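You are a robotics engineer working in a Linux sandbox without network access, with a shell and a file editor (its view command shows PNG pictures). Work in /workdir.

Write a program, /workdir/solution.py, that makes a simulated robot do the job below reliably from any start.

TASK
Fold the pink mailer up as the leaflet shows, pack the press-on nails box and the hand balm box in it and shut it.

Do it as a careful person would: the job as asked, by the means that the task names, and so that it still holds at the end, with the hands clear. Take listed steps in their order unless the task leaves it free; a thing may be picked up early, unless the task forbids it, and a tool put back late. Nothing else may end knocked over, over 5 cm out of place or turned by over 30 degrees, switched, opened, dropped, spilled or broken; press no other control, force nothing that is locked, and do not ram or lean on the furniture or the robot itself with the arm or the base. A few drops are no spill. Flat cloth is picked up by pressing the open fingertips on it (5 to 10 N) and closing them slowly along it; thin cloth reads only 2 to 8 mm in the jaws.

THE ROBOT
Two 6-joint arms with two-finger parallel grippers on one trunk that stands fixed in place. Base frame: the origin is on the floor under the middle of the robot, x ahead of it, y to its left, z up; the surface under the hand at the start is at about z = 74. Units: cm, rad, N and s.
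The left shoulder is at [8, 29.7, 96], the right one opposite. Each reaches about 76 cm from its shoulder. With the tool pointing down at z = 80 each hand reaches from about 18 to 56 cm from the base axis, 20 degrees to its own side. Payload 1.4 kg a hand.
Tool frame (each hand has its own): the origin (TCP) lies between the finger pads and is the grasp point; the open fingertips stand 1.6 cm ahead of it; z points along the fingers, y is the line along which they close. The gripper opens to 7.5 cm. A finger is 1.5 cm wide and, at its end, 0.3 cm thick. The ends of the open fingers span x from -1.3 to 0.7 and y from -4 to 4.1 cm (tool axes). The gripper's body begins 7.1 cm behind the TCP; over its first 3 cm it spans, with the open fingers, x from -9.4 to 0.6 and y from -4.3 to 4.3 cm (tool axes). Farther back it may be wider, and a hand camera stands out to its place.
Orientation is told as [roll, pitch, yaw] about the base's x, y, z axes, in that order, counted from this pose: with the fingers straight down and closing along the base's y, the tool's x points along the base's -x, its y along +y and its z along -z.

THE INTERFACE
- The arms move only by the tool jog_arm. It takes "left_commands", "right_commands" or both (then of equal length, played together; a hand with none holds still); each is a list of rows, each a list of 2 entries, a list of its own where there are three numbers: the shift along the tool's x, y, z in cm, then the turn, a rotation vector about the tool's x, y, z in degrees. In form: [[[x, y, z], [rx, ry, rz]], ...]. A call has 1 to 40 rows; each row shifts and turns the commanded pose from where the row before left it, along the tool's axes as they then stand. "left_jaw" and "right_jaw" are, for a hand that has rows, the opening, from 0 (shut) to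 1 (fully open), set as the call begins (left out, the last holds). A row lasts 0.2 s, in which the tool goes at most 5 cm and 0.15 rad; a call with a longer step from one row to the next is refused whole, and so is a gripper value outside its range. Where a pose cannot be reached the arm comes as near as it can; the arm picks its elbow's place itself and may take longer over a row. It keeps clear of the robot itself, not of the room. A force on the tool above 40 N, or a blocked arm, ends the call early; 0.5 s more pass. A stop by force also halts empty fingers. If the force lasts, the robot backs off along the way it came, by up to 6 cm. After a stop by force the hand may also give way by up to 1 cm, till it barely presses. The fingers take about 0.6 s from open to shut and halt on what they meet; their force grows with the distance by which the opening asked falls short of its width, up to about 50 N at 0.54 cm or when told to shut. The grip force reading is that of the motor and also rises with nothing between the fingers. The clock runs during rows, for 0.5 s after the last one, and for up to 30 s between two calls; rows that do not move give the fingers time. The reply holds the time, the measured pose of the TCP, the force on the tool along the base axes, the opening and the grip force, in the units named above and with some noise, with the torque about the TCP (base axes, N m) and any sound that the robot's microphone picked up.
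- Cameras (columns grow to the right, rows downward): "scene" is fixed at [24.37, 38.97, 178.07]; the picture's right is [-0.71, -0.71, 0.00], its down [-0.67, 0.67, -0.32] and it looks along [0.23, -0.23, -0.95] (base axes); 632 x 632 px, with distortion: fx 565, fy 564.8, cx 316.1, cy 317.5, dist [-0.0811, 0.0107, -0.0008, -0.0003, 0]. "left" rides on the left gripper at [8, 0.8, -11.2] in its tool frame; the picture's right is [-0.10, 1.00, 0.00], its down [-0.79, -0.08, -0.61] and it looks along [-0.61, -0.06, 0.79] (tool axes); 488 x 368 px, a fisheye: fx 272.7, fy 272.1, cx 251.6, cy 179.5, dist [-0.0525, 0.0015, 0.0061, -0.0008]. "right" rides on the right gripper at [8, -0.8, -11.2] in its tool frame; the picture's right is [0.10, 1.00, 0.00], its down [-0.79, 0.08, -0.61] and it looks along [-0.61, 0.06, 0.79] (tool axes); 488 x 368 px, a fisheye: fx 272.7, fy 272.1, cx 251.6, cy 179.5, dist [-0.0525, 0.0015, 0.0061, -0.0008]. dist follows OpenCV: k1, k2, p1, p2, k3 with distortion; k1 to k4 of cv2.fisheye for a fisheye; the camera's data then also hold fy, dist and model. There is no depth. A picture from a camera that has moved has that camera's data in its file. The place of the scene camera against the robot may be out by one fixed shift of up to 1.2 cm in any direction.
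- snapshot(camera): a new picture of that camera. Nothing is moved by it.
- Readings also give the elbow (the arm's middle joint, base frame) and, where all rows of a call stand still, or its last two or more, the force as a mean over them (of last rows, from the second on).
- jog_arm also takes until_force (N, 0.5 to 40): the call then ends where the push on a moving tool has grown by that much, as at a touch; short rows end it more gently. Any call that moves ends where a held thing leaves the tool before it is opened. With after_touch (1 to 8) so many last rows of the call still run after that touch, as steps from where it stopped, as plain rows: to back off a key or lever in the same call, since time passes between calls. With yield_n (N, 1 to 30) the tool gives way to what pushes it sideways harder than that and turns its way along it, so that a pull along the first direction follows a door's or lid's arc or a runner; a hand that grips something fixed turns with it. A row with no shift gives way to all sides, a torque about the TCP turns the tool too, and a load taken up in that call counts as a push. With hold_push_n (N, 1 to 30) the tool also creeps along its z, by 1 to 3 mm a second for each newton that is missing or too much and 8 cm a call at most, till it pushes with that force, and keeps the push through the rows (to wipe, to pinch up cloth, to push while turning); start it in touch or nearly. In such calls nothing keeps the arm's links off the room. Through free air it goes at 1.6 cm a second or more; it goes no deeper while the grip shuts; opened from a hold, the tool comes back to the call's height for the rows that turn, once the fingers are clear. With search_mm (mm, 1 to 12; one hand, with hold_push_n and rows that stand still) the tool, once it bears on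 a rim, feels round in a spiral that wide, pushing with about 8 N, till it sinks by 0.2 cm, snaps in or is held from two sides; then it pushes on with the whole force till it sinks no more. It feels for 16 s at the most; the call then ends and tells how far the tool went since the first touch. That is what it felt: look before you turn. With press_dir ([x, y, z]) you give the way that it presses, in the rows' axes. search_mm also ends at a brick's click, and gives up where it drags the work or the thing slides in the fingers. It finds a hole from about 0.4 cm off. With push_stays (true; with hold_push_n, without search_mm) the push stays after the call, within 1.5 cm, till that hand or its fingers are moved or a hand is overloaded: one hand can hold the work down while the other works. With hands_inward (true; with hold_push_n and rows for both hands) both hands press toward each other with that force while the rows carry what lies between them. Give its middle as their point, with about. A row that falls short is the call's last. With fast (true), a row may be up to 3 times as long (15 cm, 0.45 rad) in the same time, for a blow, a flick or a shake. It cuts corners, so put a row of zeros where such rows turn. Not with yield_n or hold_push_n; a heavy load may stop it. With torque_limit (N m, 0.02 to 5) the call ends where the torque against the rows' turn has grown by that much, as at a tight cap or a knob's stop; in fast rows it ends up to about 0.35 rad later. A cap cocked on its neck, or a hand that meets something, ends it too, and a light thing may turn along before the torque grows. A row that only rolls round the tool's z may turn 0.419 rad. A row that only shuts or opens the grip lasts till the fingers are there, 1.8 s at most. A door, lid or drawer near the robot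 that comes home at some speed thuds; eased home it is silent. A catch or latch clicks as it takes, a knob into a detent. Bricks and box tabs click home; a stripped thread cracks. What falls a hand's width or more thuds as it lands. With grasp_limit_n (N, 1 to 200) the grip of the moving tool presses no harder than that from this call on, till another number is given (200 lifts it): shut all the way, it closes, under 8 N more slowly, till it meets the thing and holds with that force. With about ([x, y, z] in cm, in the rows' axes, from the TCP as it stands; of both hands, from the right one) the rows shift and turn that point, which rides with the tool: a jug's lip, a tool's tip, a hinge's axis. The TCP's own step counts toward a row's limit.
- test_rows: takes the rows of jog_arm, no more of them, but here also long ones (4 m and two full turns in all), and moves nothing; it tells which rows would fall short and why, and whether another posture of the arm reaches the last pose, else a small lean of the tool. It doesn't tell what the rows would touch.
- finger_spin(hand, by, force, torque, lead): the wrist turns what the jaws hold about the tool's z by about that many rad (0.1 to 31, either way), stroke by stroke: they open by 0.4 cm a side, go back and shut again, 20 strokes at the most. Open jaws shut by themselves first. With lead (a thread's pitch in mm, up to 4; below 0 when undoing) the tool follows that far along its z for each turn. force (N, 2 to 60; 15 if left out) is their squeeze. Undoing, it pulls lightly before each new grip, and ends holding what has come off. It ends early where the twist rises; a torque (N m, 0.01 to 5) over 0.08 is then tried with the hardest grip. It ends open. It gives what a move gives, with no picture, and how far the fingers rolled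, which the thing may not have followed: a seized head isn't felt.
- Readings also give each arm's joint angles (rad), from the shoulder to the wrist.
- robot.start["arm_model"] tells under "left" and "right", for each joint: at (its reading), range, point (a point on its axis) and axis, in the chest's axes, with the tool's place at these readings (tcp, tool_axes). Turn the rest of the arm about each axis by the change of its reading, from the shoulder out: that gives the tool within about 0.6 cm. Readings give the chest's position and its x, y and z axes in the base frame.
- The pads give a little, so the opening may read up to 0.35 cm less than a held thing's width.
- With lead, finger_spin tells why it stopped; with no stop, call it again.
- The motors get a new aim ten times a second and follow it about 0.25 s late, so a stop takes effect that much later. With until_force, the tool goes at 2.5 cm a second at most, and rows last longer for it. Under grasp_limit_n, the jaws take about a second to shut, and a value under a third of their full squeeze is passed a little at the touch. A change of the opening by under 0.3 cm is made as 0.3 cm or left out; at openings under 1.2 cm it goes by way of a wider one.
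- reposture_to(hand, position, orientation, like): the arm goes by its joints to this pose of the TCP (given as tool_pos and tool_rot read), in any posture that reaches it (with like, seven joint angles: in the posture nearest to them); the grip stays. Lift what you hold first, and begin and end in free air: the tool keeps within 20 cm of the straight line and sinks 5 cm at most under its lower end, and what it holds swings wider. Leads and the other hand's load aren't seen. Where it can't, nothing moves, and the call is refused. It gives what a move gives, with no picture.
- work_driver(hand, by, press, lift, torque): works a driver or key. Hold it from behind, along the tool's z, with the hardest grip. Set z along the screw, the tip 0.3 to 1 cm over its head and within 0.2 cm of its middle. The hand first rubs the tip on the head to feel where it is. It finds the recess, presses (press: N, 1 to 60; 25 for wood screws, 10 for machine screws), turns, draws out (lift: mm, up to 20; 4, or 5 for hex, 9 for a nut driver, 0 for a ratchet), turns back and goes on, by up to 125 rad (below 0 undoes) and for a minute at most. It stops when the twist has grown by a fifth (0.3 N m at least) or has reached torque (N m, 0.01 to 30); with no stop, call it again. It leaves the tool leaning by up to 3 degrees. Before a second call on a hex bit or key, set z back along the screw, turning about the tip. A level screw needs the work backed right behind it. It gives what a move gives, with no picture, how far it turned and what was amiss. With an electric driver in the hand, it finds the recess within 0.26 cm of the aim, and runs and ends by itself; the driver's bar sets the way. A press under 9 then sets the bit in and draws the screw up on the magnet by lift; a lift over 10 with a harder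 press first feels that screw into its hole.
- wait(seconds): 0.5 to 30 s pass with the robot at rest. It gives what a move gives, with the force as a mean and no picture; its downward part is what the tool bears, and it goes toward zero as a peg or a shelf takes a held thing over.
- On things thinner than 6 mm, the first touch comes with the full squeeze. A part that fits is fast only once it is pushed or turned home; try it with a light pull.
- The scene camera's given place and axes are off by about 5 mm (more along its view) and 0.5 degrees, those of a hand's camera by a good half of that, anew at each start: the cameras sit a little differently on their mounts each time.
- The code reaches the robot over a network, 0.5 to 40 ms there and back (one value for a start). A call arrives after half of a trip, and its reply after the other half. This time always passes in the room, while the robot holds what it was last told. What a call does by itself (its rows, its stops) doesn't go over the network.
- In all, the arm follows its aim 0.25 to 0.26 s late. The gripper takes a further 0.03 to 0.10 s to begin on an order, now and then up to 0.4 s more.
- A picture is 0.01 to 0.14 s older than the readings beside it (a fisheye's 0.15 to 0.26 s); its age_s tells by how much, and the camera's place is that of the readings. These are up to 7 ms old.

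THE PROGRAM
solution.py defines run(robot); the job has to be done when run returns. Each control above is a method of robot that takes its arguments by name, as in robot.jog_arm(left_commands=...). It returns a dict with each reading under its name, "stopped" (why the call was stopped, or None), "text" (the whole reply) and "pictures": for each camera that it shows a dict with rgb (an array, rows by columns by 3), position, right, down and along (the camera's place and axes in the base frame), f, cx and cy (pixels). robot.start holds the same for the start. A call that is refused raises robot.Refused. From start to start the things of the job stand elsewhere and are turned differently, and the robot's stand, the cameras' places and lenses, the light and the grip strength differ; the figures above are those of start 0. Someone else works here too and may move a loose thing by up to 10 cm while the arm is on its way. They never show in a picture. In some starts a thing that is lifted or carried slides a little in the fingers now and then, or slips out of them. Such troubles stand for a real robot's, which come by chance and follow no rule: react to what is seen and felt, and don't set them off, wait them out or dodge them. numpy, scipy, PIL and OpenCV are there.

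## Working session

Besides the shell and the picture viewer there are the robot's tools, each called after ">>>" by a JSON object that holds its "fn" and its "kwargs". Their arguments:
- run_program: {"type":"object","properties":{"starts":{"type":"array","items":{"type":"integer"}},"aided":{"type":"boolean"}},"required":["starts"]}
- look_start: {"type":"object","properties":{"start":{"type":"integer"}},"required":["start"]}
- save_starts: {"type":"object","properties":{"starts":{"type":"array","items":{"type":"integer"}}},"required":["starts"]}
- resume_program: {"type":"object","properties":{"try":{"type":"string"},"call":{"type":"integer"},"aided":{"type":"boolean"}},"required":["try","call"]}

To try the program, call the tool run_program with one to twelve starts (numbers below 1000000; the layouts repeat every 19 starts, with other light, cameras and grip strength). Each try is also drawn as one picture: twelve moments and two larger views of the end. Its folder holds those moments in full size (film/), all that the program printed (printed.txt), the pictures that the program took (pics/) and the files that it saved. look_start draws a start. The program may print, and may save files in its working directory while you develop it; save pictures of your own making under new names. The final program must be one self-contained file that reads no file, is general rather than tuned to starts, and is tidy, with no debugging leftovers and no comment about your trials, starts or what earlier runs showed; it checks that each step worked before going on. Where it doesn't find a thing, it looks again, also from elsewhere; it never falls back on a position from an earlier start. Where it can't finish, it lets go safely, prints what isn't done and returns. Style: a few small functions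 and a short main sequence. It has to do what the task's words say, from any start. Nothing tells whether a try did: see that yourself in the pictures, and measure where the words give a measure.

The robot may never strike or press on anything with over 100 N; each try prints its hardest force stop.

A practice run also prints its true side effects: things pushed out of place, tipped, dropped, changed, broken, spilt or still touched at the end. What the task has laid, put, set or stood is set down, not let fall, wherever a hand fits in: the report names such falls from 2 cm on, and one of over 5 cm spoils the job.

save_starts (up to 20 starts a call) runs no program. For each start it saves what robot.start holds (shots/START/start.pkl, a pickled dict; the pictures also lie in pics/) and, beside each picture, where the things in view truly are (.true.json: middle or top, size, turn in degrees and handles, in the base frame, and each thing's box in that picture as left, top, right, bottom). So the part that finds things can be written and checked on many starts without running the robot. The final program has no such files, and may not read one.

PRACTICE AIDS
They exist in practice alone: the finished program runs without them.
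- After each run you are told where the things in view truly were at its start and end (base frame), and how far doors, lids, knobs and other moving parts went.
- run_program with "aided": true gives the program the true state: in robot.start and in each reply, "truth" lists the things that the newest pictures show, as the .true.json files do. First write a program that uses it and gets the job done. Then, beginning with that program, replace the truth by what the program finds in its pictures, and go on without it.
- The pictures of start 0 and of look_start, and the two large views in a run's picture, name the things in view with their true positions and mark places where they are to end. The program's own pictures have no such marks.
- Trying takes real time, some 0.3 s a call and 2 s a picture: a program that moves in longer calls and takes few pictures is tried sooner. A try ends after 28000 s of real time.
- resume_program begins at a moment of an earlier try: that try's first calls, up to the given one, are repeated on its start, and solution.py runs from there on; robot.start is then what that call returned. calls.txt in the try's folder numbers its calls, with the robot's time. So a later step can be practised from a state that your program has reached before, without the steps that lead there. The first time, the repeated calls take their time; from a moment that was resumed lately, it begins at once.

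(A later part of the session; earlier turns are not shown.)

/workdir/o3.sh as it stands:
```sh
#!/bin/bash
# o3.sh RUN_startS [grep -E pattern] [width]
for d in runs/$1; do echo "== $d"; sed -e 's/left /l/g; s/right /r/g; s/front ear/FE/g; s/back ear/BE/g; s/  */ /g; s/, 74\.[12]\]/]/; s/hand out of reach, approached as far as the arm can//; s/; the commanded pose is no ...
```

>>> {"fn": "run_program", "kwargs": {"starts": [2,3,5,10,14,17], "aided": true}}

```text
start 2: the program ran to its end; ended at 502 s after 459 calls; force stops 0; side effects: order box left side is still touched; order box left inner is still touched; picture: runs/060_start2/film.png
truly, at the start (base frame, cm): pink mailer middle [41.9, 27.5, 74.1], turned -104.0 degrees; press-on nails box middle [47.8, -6.7, 75.6], turned 169.0 degrees; pink mailer inside top [42.2, 27.4, 74.3], turned -104.0 degrees; hand balm box middle [46.1, -15.8, 75.6], turned 169.0 degrees; guest towel middle [33.6, -34.0, 76.1], its own corners [[29.2, -29.2, 74.3], [35.2, -35.5, 74.6], [41.5, -44.0, 74.6], [38.8, -23.4, 74.5]], 35% lying open; pink mailer right front ear middle [31.0, 18.3, 74.1], turned to -0.0 degrees (shut 90.0, open 0.0); pink mailer front wall middle [33.6, 29.5, 74.1], turned to 0.0 degrees (shut 90.0, open 0.0); pink mailer right outer wall middle [39.0, 15.6, 74.1], turned to -0.0 degrees (shut 90.0, open 0.0); pink mailer right wall top middle [38.2, 12.4, 74.1], turned to 0.0 degrees (shut 90.0, open 0.0); pink mailer right inner wall middle [37.5, 9.3, 74.1], turned to 0.0 degrees (shut 90.0, open 0.0); pink mailer right back ear middle [47.4, 14.3, 74.1], turned to 0.0 degrees (shut 90.0, open 0.0); pink mailer back wall middle [50.2, 25.5, 74.1], turned to -0.0 degrees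 (shut 90.0, open 0.0); pink mailer left front ear middle [36.4, 40.6, 74.1], turned to -0.0 degrees (shut 90.0, open 0.0); pink mailer left outer wall middle [44.7, 39.4, 74.1], turned to -0.0 degrees (shut 90.0, open 0.0); pink mailer left wall top middle [45.5, 42.5, 74.1], turned to 0.0 degrees (shut 90.0, open 0.0); pink mailer left back ear middle [52.7, 36.7, 74.1], turned to 0.0 degrees (shut 90.0, open 0.0)
truly, at the end (base frame, cm): pink mailer middle [39.2, 18.1, 74.3], turned -89.0 degrees; press-on nails box middle [47.8, -6.9, 75.6], turned 171.0 degrees; pink mailer inside top [39.6, 18.1, 74.5], turned -89.0 degrees; hand balm box middle [46.1, -15.8, 75.6], turned 169.0 degrees; pink mailer left outer wall middle [39.0, 27.5, 77.1], turned to 89.7 degrees (shut 90.0, open 0.0); pink mailer left inner wall middle [39.1, 26.9, 77.2], turned to 100.2 degrees (shut 90.0, open 0.0); pink mailer left front ear middle [35.9, 27.1, 76.9], turned to 89.5 degrees (shut 90.0, open 0.0); pink mailer left wall top middle [39.0, 27.2, 80.0], turned to 80.3 degrees (shut 90.0, open 0.0); pink mailer left back ear middle [42.3, 27.2, 77.0], turned to 89.5 degrees (shut 90.0, open 0.0); pink mailer right inner wall middle [39.6, -0.5, 75.2], turned to 14.1 degrees (shut 90.0, open 0.0); pink mailer front wall middle [33.6, 18.0, 77.2], turned to 90.2 degrees (shut 90.0, open 0.0); pink mailer right wall top middle [39.6, 2.6, 74.5], turned to -0.1 degrees (shut 90.0, open 0.0); order board middle [47.0, -11.1, 74.4], turned 169.0 degrees; pink mailer back wall middle [45.0, 18.3, 77.3], turned to 87.2 degrees (shut 90.0, open 0.0); pink mailer left lid wing middle [45.2, 28.8, 85.5], turned to 0.0 degrees (shut 90.0, open 0.0); pink mailer right outer wall middle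 [39.5, 5.9, 74.5], turned to -1.5 degrees (shut 90.0, open 0.0)
truly, parts that move: pink mailer right front ear turns from 90 (shut) to 0 (open) degrees: -0 at the start, -73.1 to 172 on the way, 37.4 at the end; pink mailer front wall turns from 90 (shut) to 0 (open) degrees: 0 at the start, 0 to 159.4 on the way, 90.2 at the end; pink mailer right outer wall turns from 90 (shut) to 0 (open) degrees: -0 at the start, -1.7 to 5.3 on the way, -1.5 at the end; pink mailer right wall top turns from 90 (shut) to 0 (open) degrees: 0 at the start, -0.2 to 5.5 on the way, -0.1 at the end; pink mailer right inner wall turns from 90 (shut) to 0 (open) degrees: 0 at the start, 0 to 38.1 on the way, 14.1 at the end; pink mailer right back ear turns from 90 (shut) to 0 (open) degrees: 0 at the start, 0 to 171.8 on the way, 86.3 at the end; pink mailer back wall turns from 90 (shut) to 0 (open) degrees: -0 at the start, -0 to 88.6 on the way, 87.2 at the end; pink mailer left front ear turns from 90 (shut) to 0 (open) degrees: -0 at the start, -73.1 to 172 on the way, 89.5 at the end

start 3: the program ran to its end; ended at 595 s after 521 calls; force stops 0; side effects: none; picture: runs/060_start3/film.png
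truly, at the start (base frame, cm): pink mailer middle [28.9, 16.5, 74.1], turned -118.0 degrees; press-on nails box middle [40.5, -13.8, 75.6], turned -125.0 degrees; pink mailer inside top [29.2, 16.3, 74.3], turned -118.0 degrees; hand balm box middle [48.1, -19.1, 75.6], turned -125.0 degrees; pink mailer back wall middle [36.4, 12.4, 74.1], turned to -0.0 degrees (shut 90.0, open 0.0); pink mailer left back ear middle [41.7, 22.6, 74.1], turned to 0.0 degrees (shut 90.0, open 0.0); pink mailer left outer wall middle [34.6, 27.3, 74.1], turned to -0.0 degrees (shut 90.0, open 0.0); pink mailer left wall top middle [36.1, 30.1, 74.1], turned to 0.0 degrees (shut 90.0, open 0.0); guest towel middle [23.6, -39.0, 76.1], its own corners [[19.2, -34.2, 74.3], [25.2, -40.5, 74.6], [31.5, -49.0, 74.6], [28.8, -28.4, 74.5]], 35% lying open; pink mailer lid middle [43.8, 8.5, 74.1], turned to -0.0 degrees (shut 90.0, open 0.0); pink mailer left lid wing middle [48.8, 17.6, 74.1], turned to 0.0 degrees (shut 90.0, open 0.0); pink mailer front wall middle [21.3, 20.5, 74.1], turned to 0.0 degrees (shut 90.0, open 0.0); pink mailer left front ear middle [26.8, 30.5, 74.1], turned to -0.0 degrees (shut 90.0, open 0.0); pink mailer left inner wall middle [37.6, 32.9, 74.1], turned to 0.0 degrees (shut 90.0, open 0.0); pink mailer right back ear middle [30.9, 2.4, 74.1], turned to 0.0 degrees (shut 90.0, open 0.0); pink mailer right outer wall middle [23.1, 5.6, 74.1], turned to -0.0 degrees (shut 90.0, open 0.0)
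truly, at the end (base frame, cm): pink mailer middle [36.0, 14.5, 74.1], turned -86.0 degrees; pink mailer right wall top middle [36.6, 5.5, 80.0], turned to 81.0 degrees (shut 90.0, open 0.0); pink mailer left wall top middle [35.3, 23.5, 80.0], turned to 80.6 degrees (shut 90.0, open 0.0); pink mailer right outer wall middle [36.6, 5.1, 77.1], turned to 89.6 degrees (shut 90.0, open 0.0); pink mailer left outer wall middle [35.3, 23.8, 77.1], turned to 89.6 degrees (shut 90.0, open 0.0); pink mailer right inner wall middle [36.5, 5.8, 77.2], turned to 98.2 degrees (shut 90.0, open 0.0); pink mailer left inner wall middle [35.4, 23.1, 77.2], turned to 98.6 degrees (shut 90.0, open 0.0); pink mailer right lid wing middle [36.5, 6.7, 77.6], turned to 100.1 degrees (shut 90.0, open 0.0); pink mailer front wall middle [30.3, 14.1, 77.0], turned to 89.3 degrees (shut 90.0, open 0.0); pink mailer tuck flap middle [30.6, 14.1, 76.9], turned to 88.3 degrees (shut 90.0, open 0.0); pink mailer lid middle [36.0, 14.5, 79.7], turned to 91.3 degrees (shut 90.0, open 0.0); order board middle [44.1, -16.3, 74.4], turned -125.0 degrees; pink mailer back wall middle [41.5, 14.8, 77.1], turned to 91.1 degrees (shut 90.0, open 0.0); guest towel middle [23.6, -39.0, 76.1], its own corners [[19.2, -34.2, 74.3], [25.2, -40.5, 74.6], [31.5, -49.0, 74.6], [28.8, -28.4, 74.5]], 35% lying open; wash tub middle [30.0, 73.5, 78.0], turned 0.0 degrees
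truly, parts that move: pink mailer back wall turns from 90 (shut) to 0 (open) degrees: -0 at the start, -0 to 91.3 on the way, 91.1 at the end; pink mailer left back ear turns from 90 (shut) to 0 (open) degrees: 0 at the start, 0 to 172 on the way, 89.5 at the end; pink mailer left outer wall turns from 90 (shut) to 0 (open) degrees: -0 at the start, -0.1 to 90.7 on the way, 89.6 at the end; pink mailer left wall top turns from 90 (shut) to 0 (open) degrees: 0 at the start, 0 to 98.1 on the way, 80.6 at the end; pink mailer lid turns from 90 (shut) to 0 (open) degrees: -0 at the start, -13.1 to 91.3 on the way, 91.3 at the end; pink mailer left lid wing turns from 90 (shut) to 0 (open) degrees: 0 at the start, 0 to 172 on the way, 100.2 at the end; pink mailer front wall turns from 90 (shut) to 0 (open) degrees: 0 at the start, 0 to 158.6 on the way, 89.3 at the end; pink mailer left front ear turns from 90 (shut) to 0 (open) degrees: -0 at the start, -70.2 to 172 on the way, 89.5 at the end

start 5: the program ran to its end; ended at 608 s after 550 calls; force stops 0; side effects: none; picture: runs/060_start5/film.png
truly, at the start (base frame, cm): pink mailer middle [22.4, 12.5, 74.1], turned -80.0 degrees; press-on nails box middle [55.6, -18.8, 75.6], turned -180.0 degrees; pink mailer inside top [22.8, 12.6, 74.3], turned -80.0 degrees; hand balm box middle [55.7, -28.1, 75.6], turned -180.0 degrees; pink mailer back wall middle [30.9, 14.1, 74.1], turned to -0.0 degrees (shut 90.0, open 0.0); pink mailer right back ear middle [32.7, 2.7, 74.1], turned to 0.0 degrees (shut 90.0, open 0.0); pink mailer lid middle [39.1, 15.5, 74.1], turned to -0.0 degrees (shut 90.0, open 0.0); pink mailer right lid wing middle [41.0, 5.4, 74.1], turned to 0.0 degrees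 (shut 90.0, open 0.0); guest towel middle [23.6, -44.0, 76.1], its own corners [[19.2, -39.2, 74.3], [25.2, -45.5, 74.6], [31.5, -54.0, 74.6], [28.8, -33.4, 74.5]], 35% lying open; pink mailer right outer wall middle [24.6, 0.5, 74.1], turned to -0.0 degrees (shut 90.0, open 0.0); pink mailer right wall top middle [25.2, -2.7, 74.1], turned to 0.0 degrees (shut 90.0, open 0.0); pink mailer left back ear middle [28.7, 25.3, 74.1], turned to 0.0 degrees (shut 90.0, open 0.0); pink mailer tuck flap middle [47.0, 17.0, 74.1], turned to -0.0 degrees (shut 90.0, open 0.0); pink mailer left lid wing middle [37.4, 25.7, 74.1], turned to 0.0 degrees (shut 90.0, open 0.0); pink mailer right inner wall middle [25.7, -5.8, 74.1], turned to 0.0 degrees (shut 90.0, open 0.0); pink mailer front wall middle [14.0, 11.0, 74.1], turned to 0.0 degrees (shut 90.0, open 0.0)
truly, at the end (base frame, cm): pink mailer middle [35.0, 13.5, 74.2], turned -81.0 degrees; pink mailer left lid wing middle [33.4, 23.5, 80.9], turned to -25.6 degrees (shut 90.0, open 0.0); pink mailer right wall top middle [36.3, 4.5, 80.0], turned to 81.3 degrees (shut 90.0, open 0.0); pink mailer left wall top middle [33.6, 22.4, 79.9], turned to 95.0 degrees (shut 90.0, open 0.0); pink mailer left outer wall middle [33.6, 22.7, 77.1], turned to 89.5 degrees (shut 90.0, open 0.0); pink mailer right outer wall middle [36.4, 4.2, 77.1], turned to 89.6 degrees (shut 90.0, open 0.0); pink mailer right inner wall middle [36.2, 4.9, 77.2], turned to 97.9 degrees (shut 90.0, open 0.0); pink mailer right lid wing middle [36.1, 5.7, 77.9], turned to 100.1 degrees (shut 90.0, open 0.0); pink mailer tuck flap middle [29.6, 12.7, 77.4], turned to 90.7 degrees (shut 90.0, open 0.0); pink mailer front wall middle [29.3, 12.6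, 77.0], turned to 89.3 degrees (shut 90.0, open 0.0); pink mailer lid middle [35.0, 13.5, 80.0], turned to 88.9 degrees (shut 90.0, open 0.0); pink mailer back wall middle [40.5, 14.3, 77.1], turned to 91.1 degrees (shut 90.0, open 0.0); order board middle [55.7, -23.3, 74.4], turned -180.0 degrees; staff t-shirt middle [30.6, 68.8, 79.0], its own corners (two of the hem, then the upper outer ends) [[34.9, 78.8, 74.6], [33.1, 75.5, 74.5], [26.6, 78.5, 77.5], [28.1, 78.5, 74.8]], the middle of its top edge [28.4, 63.0, 82.2], 12% lying open; wash tub middle [30.0, 68.5, 78.0], turned 0.0 degrees; guest towel middle [23.6, -44.0, 76.1], its own corners [[19.2, -39.2, 74.3], [25.2, -45.5, 74.6], [31.5, -54.0, 74.6], [28.8, -33.4, 74.5]], 35% lying open
truly, parts that move: pink mailer back wall turns from 90 (shut) to 0 (open) degrees: -0 at the start, -0 to 91.3 on the way, 91.1 at the end; pink mailer right back ear turns from 90 (shut) to 0 (open) degrees: 0 at the start, 0 to 172 on the way, 89.5 at the end; pink mailer lid turns from 90 (shut) to 0 (open) degrees: -0 at the start, -17.3 to 88.9 on the way, 88.9 at the end; pink mailer right lid wing turns from 90 (shut) to 0 (open) degrees: 0 at the start, 0 to 172 on the way, 100.1 at the end; pink mailer right outer wall turns from 90 (shut) to 0 (open) degrees: -0 at the start, -0.1 to 90.6 on the way, 89.6 at the end; pink mailer right wall top turns from 90 (shut) to 0 (open) degrees: 0 at the start, 0 to 98.9 on the way, 81.3 at the end; pink mailer left back ear turns from 90 (shut) to 0 (open) degrees: 0 at the start, 0 to 172 on the way, 89.5 at the end; pink mailer tuck flap turns from 90 (shut) to 0 (open) degrees: -0 at the start, -2 to 116.3 on the way, 90.7 at the end

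start 10: the program ran to its end; ended at 552 s after 501 calls; force stops 0; side effects: none; picture: runs/060_start10/film.png
truly, at the start (base frame, cm): pink mailer middle [23.1, 21.4, 74.1], turned -75.0 degrees; press-on nails box middle [42.0, -9.3, 75.6], turned -92.0 degrees; pink mailer inside top [23.5, 21.5, 74.3], turned -75.0 degrees; hand balm box middle [51.3, -9.6, 75.6], turned -92.0 degrees; pink mailer back wall middle [31.3, 23.7, 74.1], turned to -0.0 degrees (shut 90.0, open 0.0); pink mailer lid middle [39.4, 25.9, 74.1], turned to -0.0 degrees (shut 90.0, open 0.0); pink mailer right back ear middle [34.2, 12.5, 74.1], turned to 0.0 degrees (shut 90.0, open 0.0); pink mailer right lid wing middle [42.2, 15.9, 74.1], turned to 0.0 degrees (shut 90.0, open 0.0); pink mailer right outer wall middle [26.3, 9.6, 74.1], turned to -0.0 degrees (shut 90.0, open 0.0); pink mailer left back ear middle [28.2, 34.7, 74.1], turned to 0.0 degrees (shut 90.0, open 0.0); guest towel middle [23.6, -39.0, 76.1], its own corners [[19.2, -34.2, 74.3], [25.2, -40.5, 74.6], [31.5, -49.0, 74.6], [28.8, -28.4, 74.5]], 35% lying open; pink mailer left lid wing middle [36.8, 35.9, 74.1], turned to 0.0 degrees (shut 90.0, open 0.0); pink mailer tuck flap middle [47.2, 28.0, 74.1], turned to -0.0 degrees (shut 90.0, open 0.0); pink mailer right wall top middle [27.2, 6.5, 74.1], turned to 0.0 degrees (shut 90.0, open 0.0); pink mailer left outer wall middle [19.8, 33.2, 74.1], turned to -0.0 degrees (shut 90.0, open 0.0); pink mailer front wall middle [14.9, 19.1, 74.1], turned to 0.0 degrees (shut 90.0, open 0.0)
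truly, at the end (base frame, cm): pink mailer right wall top middle [35.3, 5.7, 80.0], turned to 80.6 degrees (shut 90.0, open 0.0); pink mailer left wall top middle [34.1, 23.7, 80.0], turned to 80.8 degrees (shut 90.0, open 0.0); pink mailer right outer wall middle [35.3, 5.4, 77.1], turned to 89.6 degrees (shut 90.0, open 0.0); pink mailer left outer wall middle [34.1, 24.1, 77.1], turned to 89.6 degrees (shut 90.0, open 0.0); pink mailer right inner wall middle [35.2, 6.1, 77.2], turned to 98.6 degrees (shut 90.0, open 0.0); pink mailer left inner wall middle [34.1, 23.4, 77.2], turned to 98.4 degrees (shut 90.0, open 0.0); pink mailer left lid wing middle [34.2, 22.5, 77.6], turned to 100.5 degrees (shut 90.0, open 0.0); pink mailer front wall middle [29.0, 14.4, 77.0], turned to 89.1 degrees (shut 90.0, open 0.0); pink mailer lid middle [34.7, 14.7, 79.7], turned to 91.1 degrees (shut 90.0, open 0.0); order board middle [46.5, -9.5, 74.4], turned -92.0 degrees; pink mailer back wall middle [40.3, 15.1, 77.1], turned to 91.3 degrees (shut 90.0, open 0.0); guest towel middle [23.6, -39.0, 76.1], its own corners [[19.2, -34.2, 74.3], [25.2, -40.5, 74.6], [31.5, -49.0, 74.6], [28.8, -28.4, 74.5]], 35% lying open; staff t-shirt middle [30.6, 73.8, 79.0], its own corners (two of the hem, then the upper outer ends) [[34.9, 83.8, 74.6], [33.1, 80.5, 74.5], [26.6, 83.5, 77.5], [28.1, 83.5, 74.8]], the middle of its top edge [28.4, 68.0, 82.2], 12% lying open; wash tub middle [30.0, 73.5, 78.0], turned 0.0 degrees
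truly, parts that move: pink mailer back wall turns from 90 (shut) to 0 (open) degrees: -0 at the start, -0 to 91.3 on the way, 91.3 at the end; pink mailer lid turns from 90 (shut) to 0 (open) degrees: -0 at the start, -14.3 to 91.1 on the way, 91.1 at the end; pink mailer right back ear turns from 90 (shut) to 0 (open) degrees: 0 at the start, 0 to 172 on the way, 89.5 at the end; pink mailer right lid wing turns from 90 (shut) to 0 (open) degrees: 0 at the start, 0 to 172 on the way, 100.3 at the end; pink mailer right outer wall turns from 90 (shut) to 0 (open) degrees: -0 at the start, -0.1 to 90.6 on the way, 89.6 at the end; pink mailer left back ear turns from 90 (shut) to 0 (open) degrees: 0 at the start, 0 to 172 on the way, 89.5 at the end; pink mailer left lid wing turns from 90 (shut) to 0 (open) degrees: 0 at the start, 0 to 172 on the way, 100.5 at the end; pink mailer tuck flap turns from 90 (shut) to 0 (open) degrees: -0 at the start, -1.5 to 116.2 on the way, 88.5 at the end

start 14: the program ran to its end; ended at 587 s after 524 calls; force stops 0; side effects: none; picture: runs/060_start14/film.png
truly, at the start (base frame, cm): pink mailer middle [40.3, 29.8, 74.1], turned -68.0 degrees; press-on nails box middle [62.0, -13.9, 75.6], turned 97.0 degrees; pink mailer inside top [40.7, 30.0, 74.3], turned -68.0 degrees; hand balm box middle [52.7, -15.1, 75.6], turned 97.0 degrees; guest towel middle [33.6, -34.0, 76.1], its own corners [[29.2, -29.2, 74.3], [35.2, -35.5, 74.6], [41.5, -44.0, 74.6], [38.8, -23.4, 74.5]], 35% lying open; pink mailer front wall middle [32.4, 26.6, 74.1], turned to 0.0 degrees (shut 90.0, open 0.0); pink mailer right front ear middle [36.7, 16.0, 74.1], turned to -0.0 degrees (shut 90.0, open 0.0); pink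 mailer left front ear middle [28.2, 37.3, 74.1], turned to -0.0 degrees (shut 90.0, open 0.0); pink mailer right outer wall middle [44.8, 18.5, 74.1], turned to -0.0 degrees (shut 90.0, open 0.0); pink mailer left outer wall middle [35.7, 41.2, 74.1], turned to -0.0 degrees (shut 90.0, open 0.0); pink mailer right wall top middle [46.1, 15.4, 74.1], turned to 0.0 degrees (shut 90.0, open 0.0); pink mailer back wall middle [48.2, 33.0, 74.1], turned to -0.0 degrees (shut 90.0, open 0.0); pink mailer left wall top middle [34.5, 44.2, 74.1], turned to 0.0 degrees (shut 90.0, open 0.0); pink mailer right inner wall middle [47.2, 12.5, 74.1], turned to 0.0 degrees (shut 90.0, open 0.0); pink mailer right back ear middle [52.4, 22.3, 74.1], turned to 0.0 degrees (shut 90.0, open 0.0); pink mailer left inner wall middle [33.3, 47.1, 74.1], turned to 0.0 degrees (shut 90.0, open 0.0)
truly, at the end (base frame, cm): pink mailer middle [38.5, 14.7, 74.1], turned -93.0 degrees; pink mailer left wall top middle [38.9, 23.7, 80.0], turned to 80.8 degrees (shut 90.0, open 0.0); pink mailer right wall top middle [38.0, 5.7, 80.0], turned to 81.0 degrees (shut 90.0, open 0.0); pink mailer left outer wall middle [38.9, 24.0, 77.1], turned to 89.6 degrees (shut 90.0, open 0.0); pink mailer right outer wall middle [38.0, 5.4, 77.1], turned to 89.6 degrees (shut 90.0, open 0.0); pink mailer left inner wall middle [38.9, 23.3, 77.2], turned to 98.4 degrees (shut 90.0, open 0.0); pink mailer right inner wall middle [38.1, 6.1, 77.2], turned to 98.2 degrees (shut 90.0, open 0.0); pink mailer front wall middle [32.8, 15.0, 77.0], turned to 89.2 degrees (shut 90.0, open 0.0); pink mailer tuck flap middle [33.1, 15.0, 76.9], turned to 88.4 degrees (shut 90.0, open 0.0); pink mailer lid middle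 [38.5, 14.7, 79.7], turned to 91.2 degrees (shut 90.0, open 0.0); pink mailer back wall middle [44.0, 14.4, 77.1], turned to 91.2 degrees (shut 90.0, open 0.0); order board middle [57.5, -14.5, 74.4], turned 97.0 degrees; guest towel middle [33.6, -34.0, 76.1], its own corners [[29.2, -29.2, 74.3], [35.2, -35.5, 74.6], [41.5, -44.0, 74.6], [38.8, -23.4, 74.5]], 35% lying open
truly, parts that move: pink mailer front wall turns from 90 (shut) to 0 (open) degrees: 0 at the start, 0 to 159.4 on the way, 89.2 at the end; pink mailer right front ear turns from 90 (shut) to 0 (open) degrees: -0 at the start, -72.9 to 172 on the way, 89.5 at the end; pink mailer left front ear turns from 90 (shut) to 0 (open) degrees: -0 at the start, -72.9 to 172 on the way, 89.5 at the end; pink mailer right outer wall turns from 90 (shut) to 0 (open) degrees: -0 at the start, -0.1 to 90.6 on the way, 89.6 at the end; pink mailer left outer wall turns from 90 (shut) to 0 (open) degrees: -0 at the start, -0.1 to 90.8 on the way, 89.6 at the end; pink mailer right wall top turns from 90 (shut) to 0 (open) degrees: 0 at the start, -0.1 to 98.7 on the way, 81 at the end; pink mailer back wall turns from 90 (shut) to 0 (open) degrees: -0 at the start, -0 to 91.3 on the way, 91.2 at the end; pink mailer left wall top turns from 90 (shut) to 0 (open) degrees: 0 at the start, 0 to 98.2 on the way, 80.8 at the end

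start 17: the program ran to its end; ended at 659 s after 573 calls; force stops 1, the hardest at 40 N; side effects: none; picture: runs/060_start17/film.png
truly, at the start (base frame, cm): pink mailer middle [38.6, 9.8, 74.1], turned -62.0 degrees; press-on nails box middle [60.5, -25.1, 75.6], turned -84.0 degrees; pink mailer inside top [39.0, 10.0, 74.3], turned -62.0 degrees; hand balm box middle [69.8, -24.2, 75.6], turned -84.0 degrees; guest towel middle [33.6, -49.0, 76.1], its own corners [[29.2, -44.2, 74.3], [35.2, -50.5, 74.6], [41.5, -59.0, 74.6], [38.8, -38.4, 74.5]], 35% lying open; pink mailer front wall middle [31.1, 5.7, 74.1], turned to 0.0 degrees (shut 90.0, open 0.0); pink mailer left front ear middle [25.8, 15.9, 74.1], turned to -0.0 degrees (shut 90.0, open 0.0); pink mailer left outer wall middle [32.8, 20.6, 74.1], turned to -0.0 degrees (shut 90.0, open 0.0); pink mailer right front ear middle [36.7, -4.3, 74.1], turned to -0.0 degrees (shut 90.0, open 0.0); pink mailer left wall top middle [31.3, 23.4, 74.1], turned to 0.0 degrees (shut 90.0, open 0.0); pink mailer back wall middle [46.2, 13.8, 74.1], turned to -0.0 degrees (shut 90.0, open 0.0); pink mailer right outer wall middle [44.4, -1.0, 74.1], turned to -0.0 degrees (shut 90.0, open 0.0); pink mailer left back ear middle [40.6, 23.9, 74.1], turned to 0.0 degrees (shut 90.0, open 0.0); pink mailer left inner wall middle [29.8, 26.2, 74.1], turned to 0.0 degrees (shut 90.0, open 0.0); pink mailer right wall top middle [46.0, -3.9, 74.1], turned to 0.0 degrees (shut 90.0, open 0.0); pink mailer right back ear middle [51.5, 3.7, 74.1], turned to 0.0 degrees (shut 90.0, open 0.0)
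truly, at the end (base frame, cm): pink mailer left lid wing middle [30.3, 23.2, 80.9], turned to -25.6 degrees (shut 90.0, open 0.0); pink mailer left wall top middle [30.5, 22.2, 79.9], turned to 94.9 degrees (shut 90.0, open 0.0); pink mailer right wall top middle [34.2, 4.5, 80.0], turned to 80.4 degrees (shut 90.0, open 0.0); pink mailer right outer wall middle [34.3, 4.2, 77.1], turned to 89.6 degrees (shut 90.0, open 0.0); pink mailer left outer wall middle [30.5, 22.5, 77.1], turned to 89.5 degrees (shut 90.0, open 0.0); pink mailer right inner wall middle [34.1, 4.9, 77.2], turned to 98.8 degrees (shut 90.0, open 0.0); pink mailer right lid wing middle [33.9, 5.7, 77.9], turned to 99.6 degrees (shut 90.0, open 0.0); pink mailer lid middle [32.4, 13.4, 80.0], turned to 88.8 degrees (shut 90.0, open 0.0); pink mailer front wall middle [26.8, 12.2, 77.0], turned to 89.1 degrees (shut 90.0, open 0.0); pink mailer back wall middle [37.9, 14.5, 77.1], turned to 91.2 degrees (shut 90.0, open 0.0); staff t-shirt middle [40.6, 63.8, 79.0], its own corners (two of the hem, then the upper outer ends) [[44.9, 73.8, 74.6], [43.1, 70.5, 74.5], [36.6, 73.5, 77.5], [38.1, 73.5, 74.8]], the middle of its top edge [38.4, 58.0, 82.2], 12% lying open; wash tub middle [40.0, 63.5, 78.0], turned 0.0 degrees; order board middle [64.9, -24.7, 74.4], turned -84.0 degrees; guest towel middle [33.6, -49.0, 76.1], its own corners [[29.2, -44.2, 74.3], [35.2, -50.5, 74.6], [41.5, -59.0, 74.6], [38.8, -38.4, 74.5]], 35% lying open
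truly, parts that move: pink mailer front wall turns from 90 (shut) to 0 (open) degrees: 0 at the start, 0 to 158.4 on the way, 89.1 at the end; pink mailer left front ear turns from 90 (shut) to 0 (open) degrees: -0 at the start, -69.5 to 172 on the way, 89.5 at the end; pink mailer left outer wall turns from 90 (shut) to 0 (open) degrees: -0 at the start, -0.1 to 90.6 on the way, 89.5 at the end; pink mailer right front ear turns from 90 (shut) to 0 (open) degrees: -0 at the start, -69.5 to 172 on the way, 89.5 at the end; pink mailer left wall top turns from 90 (shut) to 0 (open) degrees: 0 at the start, 0 to 98.6 on the way, 94.9 at the end; pink mailer back wall turns from 90 (shut) to 0 (open) degrees: -0 at the start, -0 to 91.4 on the way, 91.2 at the end; pink mailer right outer wall turns from 90 (shut) to 0 (open) degrees: -0 at the start, -0.1 to 90.7 on the way, 89.6 at the end; pink mailer left back ear turns from 90 (shut) to 0 (open) degrees: 0 at the start, 0 to 172 on the way, 89.5 at the end
```

```bash
cd /workdir && ./o3.sh '060*' '^@@.*(cal|front|held|tray|packed|shut)|!!|Trouble|Error|## .* (in|ears) |full|SOUND' 170
```

```text
== runs/060_start10
@@ 19 t=25.7 cal | est 35.5 23.3 -87.9 | true ([35.4, 23.2], -88.0, 0) 
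@@ 112 t=131.8 front | est 35.8 22.4 -87.6 LB=12 | true ([35.7, 22.4], -87.0, 0) F=91 Rt=1 Ri=15 Li=15 RF=-40 LF=-40 RB=20 LB=21
## 131 t=152.6 in 0.59 ([35.7, 22.4], -88.0, 0) F=90 Rt=1 Ri=15 Li=15 RF=-40 LF=172 RB=20 LB=21
## 159 t=181.8 in 0.63 ([35.4, 22.6], -85.0, 0) F=90 Rt=1 Ri=15 Li=15 RF=172 LF=100 RB=20 LB=21
@@ 237 t=280.2 held | est 35.2 22.3 -83.2 LB=98 B=88 | true ([34.9, 22.4], -83.0, 0) F=90 B=90 Rt=1 Ri=15 Li=15 LF=100 RB=100 LB=90 lid=-1
## 242 t=286.2 ears 0.21 ([34.9, 22.4], -83.0, 0) F=90 B=90 Rt=1 Ri=15 Li=15 RF=89 LF=100 RB=89 LB=90
 . 283 l [-8.4 -0.7 1.6] full 56.4 0.84 Li=111 LF=90 Lt=69 LB=90 B=90 (37.8, 22.3, 74.1, -86.0, 0)
 SOUND at call 287 heard: click, click
 . 330 r [ 8.1 -0.8 1.9] full 56.6 0.88 Ri=105 RF=90 Rt=76 RB=90 (38.1, 22.5, 74.1, -87.0, 0)
 SOUND at call 332 heard: click, click
@@ 350 t=393.1 tray | est 33.7 15.3 -86.7 Lt=90 Rt=90 Li=90 Ri=90 B=87 | true ([33.8, 15.3], -87.0, 0) F=90 B=89 Ro=90 Lo=90 Rt=80 Lt=81 Ri=99 Li=98 RF=90 lid=-1
@@ 403 t=446.6 packed | est 33.7 15.2 -86.7 Rt=90 Lt=90 Ri=90 Li=90 | true ([33.7, 15.3], -87.0, 0) F=90 Ro=90 Lo=90 Rt=80 Lt=81 Ri=99 Li=98 LF=90 RB=90 LB=90 lid=-1
!! call 423 stopped in row 3 (lhand): the held thing lthe tool []
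## 426 t=469.8 in 0.42 ([33.9, 14.7, 74.3], -89.0, 1) F=91 B=90 Ro=90 Lo=90 Rt=81 Lt=81 Ri=99 Li=98 RB=90 Lw=172 T=-1
## 453 t=498.7 in 0.32 ([34.0, 15.1], -86.0, 0) F=90 B=90 Ro=90 Lo=90 Rt=81 Lt=81 Ri=99 Li=98 lid=1 Lw=101 Rw=172 T=-1
@@ 501 t=551.5 shut | est 34.8 14.7 -86.7 Rt=90 Lt=90 Ri=90 Li=90 B=87 | true ([34.7, 14.7], -86.0, 0) F=89 B=91 Ro=90 Lo=90 Rt=81 Lt=81 Ri=99 Li=98 LF=90 lid=91 Lw=100 R
== runs/060_start14
@@ 19 t=26.3 cal | est 35.0 12.8 -85.8 | true ([36.3, 12.7], -86.0, 0) 
@@ 127 t=150.9 front | est 35.0 12.8 -85.4 | true ([36.2, 12.7], -85.0, 0) F=91 Rt=2 Ri=10 Li=13 RF=-38 LF=-38 RB=19 LB=19
## 146 t=172.2 in 0.56 ([36.3, 12.7], -85.0, 0) F=90 Rt=2 Ri=10 Li=13 RF=-38 LF=172 RB=19 LB=19
## 174 t=201.2 in 0.59 ([36.5, 13.1], -84.0, 0) F=90 Rt=2 Ri=10 Li=13 RF=172 LF=100 RB=19 LB=19
@@ 252 t=299.7 held | est 35.2 12.9 -84.5 LB=98 B=88 | true ([36.4, 13.0], -85.0, 0) F=90 B=88 Rt=2 Ri=10 Li=13 LF=100 RB=100 LB=89
## 257 t=306.1 ears 0.22 ([36.4, 13.0], -85.0, 0) B=88 Rt=2 Ri=10 Li=13 RF=89 LF=100 RB=89 LB=89
 . 298 l [-8.2 -0.6 1.5] full 59.0 0.84 Li=106 LF=90 RF=90 Lt=74 RB=90 LB=90 B=87 (39.5, 12.7, 74.1, -88.0, 0)
 SOUND at call 302 heard: click, click
 . 345 r [ 7.9 -0.8 1.9] full 59.4 0.84 Ri=109 RF=90 Rt=72 RB=90 F=87 (40.0, 13.2, 74.2, -87.0, 0)
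 SOUND at call 349 heard: click, click
@@ 367 t=412.7 tray | est 34.3 14.7 -90.3 Rt=90 Lt=90 Ri=90 Li=90 B=90 | true ([35.2, 14.7], -89.0, 0) F=89 B=89 Ro=90 Lo=90 Rt=81 Lt=81 Ri=98 Li=98 RF=90 LB=90
@@ 431 t=483.0 packed | est 34.5 14.6 -91.0 Rt=90 Lt=90 Ri=90 Li=90 B=90 | true ([35.3, 14.7], -89.0, 0) F=89 B=89 Ro=90 Lo=90 Rt=81 Lt=81 Ri=98 Li=98 RF=90 LF=90 LB=90 l
## 448 t=502.0 in 0.53 ([35.7, 14.5], -90.0, 0) F=90 B=89 Ro=90 Lo=90 Rt=81 Lt=81 Ri=98 Li=98 lid=2 Lw=172 T=1
## 474 t=530.4 in 0.31 ([36.2, 14.8], -89.0, 1) F=90 B=90 Ro=90 Lo=90 Rt=81 Lt=81 Ri=98 Li=98 Lw=100 Rw=172
!! call 504 stopped in row 2 (lhand): the held thing lthe tool []
!! call 505 stopped in row 1 (lhand): the held thing lthe tool []
@@ 524 t=587.1 shut | est 37.3 14.7 -92.4 Lt=90 Rt=90 Li=90 Ri=90 B=90 | true ([38.5, 14.7], -93.0, 0) F=89 B=91 Ro=90 Lo=90 Rt=81 Lt=81 Ri=98 Li=98 LF=90 lid=91 Lw=100 R
== runs/060_start17
@@ 22 t=31.6 cal | est 37.5 10.9 -83.1 | true ([36.8, 10.5], -84.0, 0) 
!! call 69 stopped in row 12 (lhand): the held thing lthe tool []
@@ 118 t=144.3 front | est 37.1 11.4 -82.9 LB=12 | true ([36.5, 10.9], -83.0, 0) F=89 Rt=1 Ri=10 Li=10 RF=-33 LF=-33 RB=15 LB=22
## 138 t=166.6 in 0.57 ([36.5, 10.8], -84.0, 0) F=90 Rt=1 Ri=10 Li=10 RF=-33 LF=172 RB=15 LB=22
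## 167 t=195.5 in 0.62 ([36.8, 10.8], -84.0, 0) F=89 Rt=1 Ri=10 Li=10 RF=172 LF=95 RB=15 LB=22
!! call 189 stopped in row 1 (lhand): the force on the tool passed its limit at 40 N []
@@ 245 t=293.0 held | est 38.1 10.9 -82.4 LB=98 B=88 | true ([37.6, 10.6], -83.0, 0) F=87 B=91 Rt=1 Ri=10 Li=10 LF=94 RB=100 LB=88 lid=-1
## 250 t=299.1 ears 0.2 ([37.6, 10.6], -83.0, 0) F=87 B=91 Rt=1 Ri=10 Li=10 RF=90 LF=94 RB=90 LB=88
 . 291 l [-8. -0.6 1.6] full 53.0 0.86 LF=90 Li=110 Lt=70 LB=90 B=91 (38.1, 10.6, 74.2, -88.0, 0)
 SOUND at call 295 heard: click, click
 . 338 r [ 8.3 -0.8 1.8] full 52.8 0.86 Ri=109 RF=90 Rt=71 RB=90 (38.0, 11.1, 74.1, -88.0, 0)
 SOUND at call 342 heard: click, click
@@ 360 t=404.7 tray | est 34.4 13.8 -88.9 Rt=90 Lt=90 Ri=90 Li=90 | true ([33.6, 13.6], -89.0, 0) F=89 Ro=90 Lo=90 Rt=80 Lt=81 Ri=99 Li=98 RF=90 RB=90 lid=-1 Lw=-1
@@ 479 t=556.4 packed | est 34.5 13.8 -89.3 Rt=90 Lt=90 Ri=90 Li=90 | true ([33.6, 13.7], -89.0, 0) F=89 Ro=90 Lo=90 Rt=80 Lt=81 Ri=99 Li=98 RF=90 LF=90 RB=90 LB=90 lid=-
## 499 t=577.8 in 0.0 ([33.1, 13.6, 74.3], -89.0, 1) F=91 B=91 Ro=90 Lo=90 Rt=80 Lt=84 Ri=99 Li=95 RF=90 RB=90 lid=11 Lw=12
## 525 t=605.8 in 0.51 ([31.5, 13.1], -77.0, 0) F=90 B=89 Ro=90 Lo=90 Rt=80 Lt=84 Ri=99 Li=95 RF=90 lid=3 Lw=8 Rw=172
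@@ 573 t=658.5 shut | est 33.0 13.6 -77.3 Lw=12 Rt=90 Ri=90 B=90 | true ([32.4, 13.4], -78.0, 0) F=89 B=91 Ro=90 Lo=90 Rt=80 Lt=95 Ri=99 Li=84 LF=90 lid=89 Lw=-26 Rw=100 
== runs/060_start2
@@ 19 t=26.4 cal | est 35.2 19.8 -93.9 | true ([36.2, 19.7], -94.0, 0) 
@@ 142 t=166.4 front | est 35.5 19.7 -94.6 | true ([36.5, 19.5], -94.0, 0) F=91 Ri=13 Li=17 RF=-38 LF=-38 RB=13 LB=20
## 161 t=187.6 in 0.59 ([36.6, 19.5], -95.0, 0) F=90 Ri=13 Li=17 RF=-38 LF=172 RB=13 LB=20
## 189 t=216.3 in 0.56 ([36.8, 19.6], -93.0, 0) F=90 Ri=13 Li=17 RF=172 LF=100 RB=13 LB=20
@@ 267 t=313.3 held | est 35.9 19.5 -93.3 LB=98 B=88 | true ([36.7, 19.5], -93.0, 0) F=90 B=88 Ri=13 Li=17 LF=100 RB=100 LB=89
## 272 t=319.4 ears 0.23 ([36.7, 19.5], -93.0, 0) B=88 Ri=13 Li=17 RF=90 LF=100 RB=90 LB=89
 . 313 l [-8.3 -1. 1.5] full 52.5 0.82 Li=110 LF=90 RF=90 Lt=70 RB=90 
 SOUND at call 317 heard: click, click
 . 360 r [ 8.3 -1.5 0.8] full 51.7 0.23 (39.3, 19.4, 74.3, -87.0, 1)
 . 392 r [ 8.4 -1.3 0.9] full 52.0 0.23 RF=87 (39.5, 19.0, 74.3, -86.0, 1)
 . 424 r [ 8.7 -1.1 1.1] full 52.1 0.1 RF=43 (39.2, 18.4, 74.4, -88.0, 1)
 . 456 r [ 8.6 -1.3 1. ] full 51.8 0.13 RF=45 RB=86 (39.2, 18.1, 74.3, -89.0, 1)
 raise Trouble(f"the {hand} wall would not roll over")
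<run_path>.Trouble: the rwall would not roll over
== runs/060_start3
!! call 4 None [('r', "row 16 (row 16: the arm would meet the robot's body; short by 2.9 cm and 0.105 rad)")]
@@ 27 t=39.4 cal | est 35.5 19.1 -96.0 | true ([35.6, 18.9], -96.0, 0) 
@@ 137 t=167.4 front | est 35.9 18.7 -96.3 Li=12 LB=12 RB=12 | true ([35.9, 18.6], -96.0, 0) F=90 Ri=16 Li=22 RF=-35 LF=-35 RB=20 LB=20
## 156 t=189.0 in 0.55 ([35.8, 18.6], -96.0, 0) F=90 Ri=16 Li=22 RF=-35 LF=172 RB=20 LB=20
## 184 t=219.2 in 0.62 ([35.8, 18.9], -94.0, 0) F=90 Ri=16 Li=22 RF=172 LF=100 RB=20 LB=20
@@ 262 t=319.6 held | est 35.7 18.7 -93.8 LB=98 B=88 Li=12 | true ([35.6, 18.8], -94.0, 0) F=90 B=88 Ri=16 Li=22 LF=100 RB=100 LB=89
## 267 t=325.8 ears 0.23 ([35.6, 18.8], -94.0, 0) B=88 Ri=16 Li=22 RF=89 LF=100 RB=89 LB=89
 . 308 l [-8.5 -0.9 1.4] full 50.3 0.86 Li=105 Lt=75 (38.0, 18.6, 74.1, -87.0, 0)
 SOUND at call 310 heard: click, click
 . 353 r [ 8. -0.8 1.9] full 50.7 0.86 Ri=110 RF=90 Rt=70 RB=90 (38.1, 19.0, 74.2, -87.0, 0)
 SOUND at call 357 heard: click, click
@@ 375 t=435.3 tray | est 34.1 14.6 -88.4 Rt=90 Lt=90 Ri=90 Li=90 B=90 | true ([33.8, 14.6], -88.0, 0) F=90 B=89 Ro=90 Lo=90 Rt=81 Lt=80 Ri=98 Li=99 RF=90 LB=90
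@@ 428 t=490.6 packed | est 34.3 14.6 -88.6 Rt=90 Lt=90 Ri=90 Li=90 B=90 | true ([33.8, 14.5], -88.0, 0) F=90 B=89 Ro=90 Lo=90 Rt=81 Lt=80 Ri=98 Li=99 LF=90 LB=90 lid=-2
## 445 t=509.8 in 0.55 ([34.3, 14.5], -88.0, 0) F=90 B=89 Ro=90 Lo=90 Rt=81 Lt=80 Ri=98 Li=99 lid=1 Lw=172 T=1
## 472 t=540.5 in 0.39 ([34.6, 14.8], -85.0, 0) F=90 B=90 Ro=90 Lo=90 Rt=81 Lt=80 Ri=98 Li=99 lid=2 Lw=100 Rw=172
!! call 504 stopped in row 3 (lhand): the held thing lthe tool []
@@ 521 t=595.0 shut | est 35.9 14.6 -86.2 Rt=90 Lt=90 Ri=90 Li=90 B=90 | true ([36.0, 14.5], -86.0, 0) F=89 B=91 Ro=90 Lo=90 Rt=81 Lt=81 Ri=98 Li=99 LF=90 lid=91 Lw=100 R
== runs/060_start5
@@ 19 t=25.1 cal | est 37.4 9.2 -81.5 | true ([38.2, 8.4], -84.0, 0) 
@@ 142 t=166.1 front | est 38.1 8.7 -80.7 LB=12 RB=12 | true ([38.9, 7.7], -83.0, 0) F=91 Rt=1 Lt=3 Ri=10 Li=6 RF=-38 LF=-38 RB=21 LB=21
## 161 t=187.2 in 0.54 ([38.6, 7.6], -84.0, 0) F=91 Rt=1 Lt=3 Ri=10 Li=6 RF=-38 LF=172 RB=21 LB=21
## 189 t=215.7 in 0.65 ([38.6, 7.7], -84.0, 0) F=90 Rt=1 Lt=3 Ri=10 Li=6 RF=172 LF=97 RB=21 LB=21
@@ 267 t=312.8 held | est 37.4 8.5 -81.9 LB=98 B=88 | true ([38.4, 7.7], -83.0, 0) F=90 B=90 Rt=1 Lt=3 Ri=10 Li=6 LF=96 LB=88 lid=-1
## 272 t=319.1 ears 0.22 ([38.4, 7.7], -83.0, 0) F=90 B=90 Rt=1 Lt=3 Ri=10 RF=90 LF=96 RB=90 LB=88
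 . 313 l [-8.1 -0.5 1.7] full 54.3 0.85 Li=111 LF=90 Lt=69 LB=90 
 SOUND at call 319 heard: click, click
 . 362 r [ 8.1 -0.7 1.7] full 54.1 0.87 Ri=104 RF=90 Rt=76 RB=90 (39.6, 8.0, 74.2, -90.0, 0)
 SOUND at call 366 heard: click, click
@@ 384 t=426.3 tray | est 34.1 14.4 -88.9 Rt=90 Lt=90 Li=90 B=87 | true ([35.1, 13.6], -91.0, 0) F=89 B=89 Ro=90 Lo=90 Rt=81 Lt=81 Ri=98 Li=98 RF=90 lid=-1
@@ 452 t=502.4 packed | est 34.1 14.3 -89.1 Lt=90 Rt=90 Li=90 B=87 | true ([35.1, 13.6], -91.0, 0) F=89 B=89 Ro=90 Lo=90 Rt=81 Lt=81 Ri=98 Li=98 RF=90 LF=90 LB=90 lid=-2
## 473 t=524.5 in 0.0 ([34.7, 13.4, 74.3], -92.0, 1) F=91 B=91 Ro=90 Lo=90 Rt=81 Lt=83 Ri=98 Li=96 lid=10 Lw=14
## 502 t=554.9 in 0.33 ([33.6, 14.1], -80.0, 1) F=90 B=90 Ro=90 Lo=90 Rt=81 Lt=83 Ri=98 Li=96 RF=90 Rw=172 T=-1
@@ 550 t=607.6 shut | est 34.0 14.2 -80.2 Lw=15 Rt=90 B=87 | true ([35.0, 13.5], -81.0, 0) F=89 B=91 Ro=90 Lo=90 Rt=81 Lt=95 Ri=98 Li=85 LF=90 lid=89 Lw=-26 Rw=100 T=91
```

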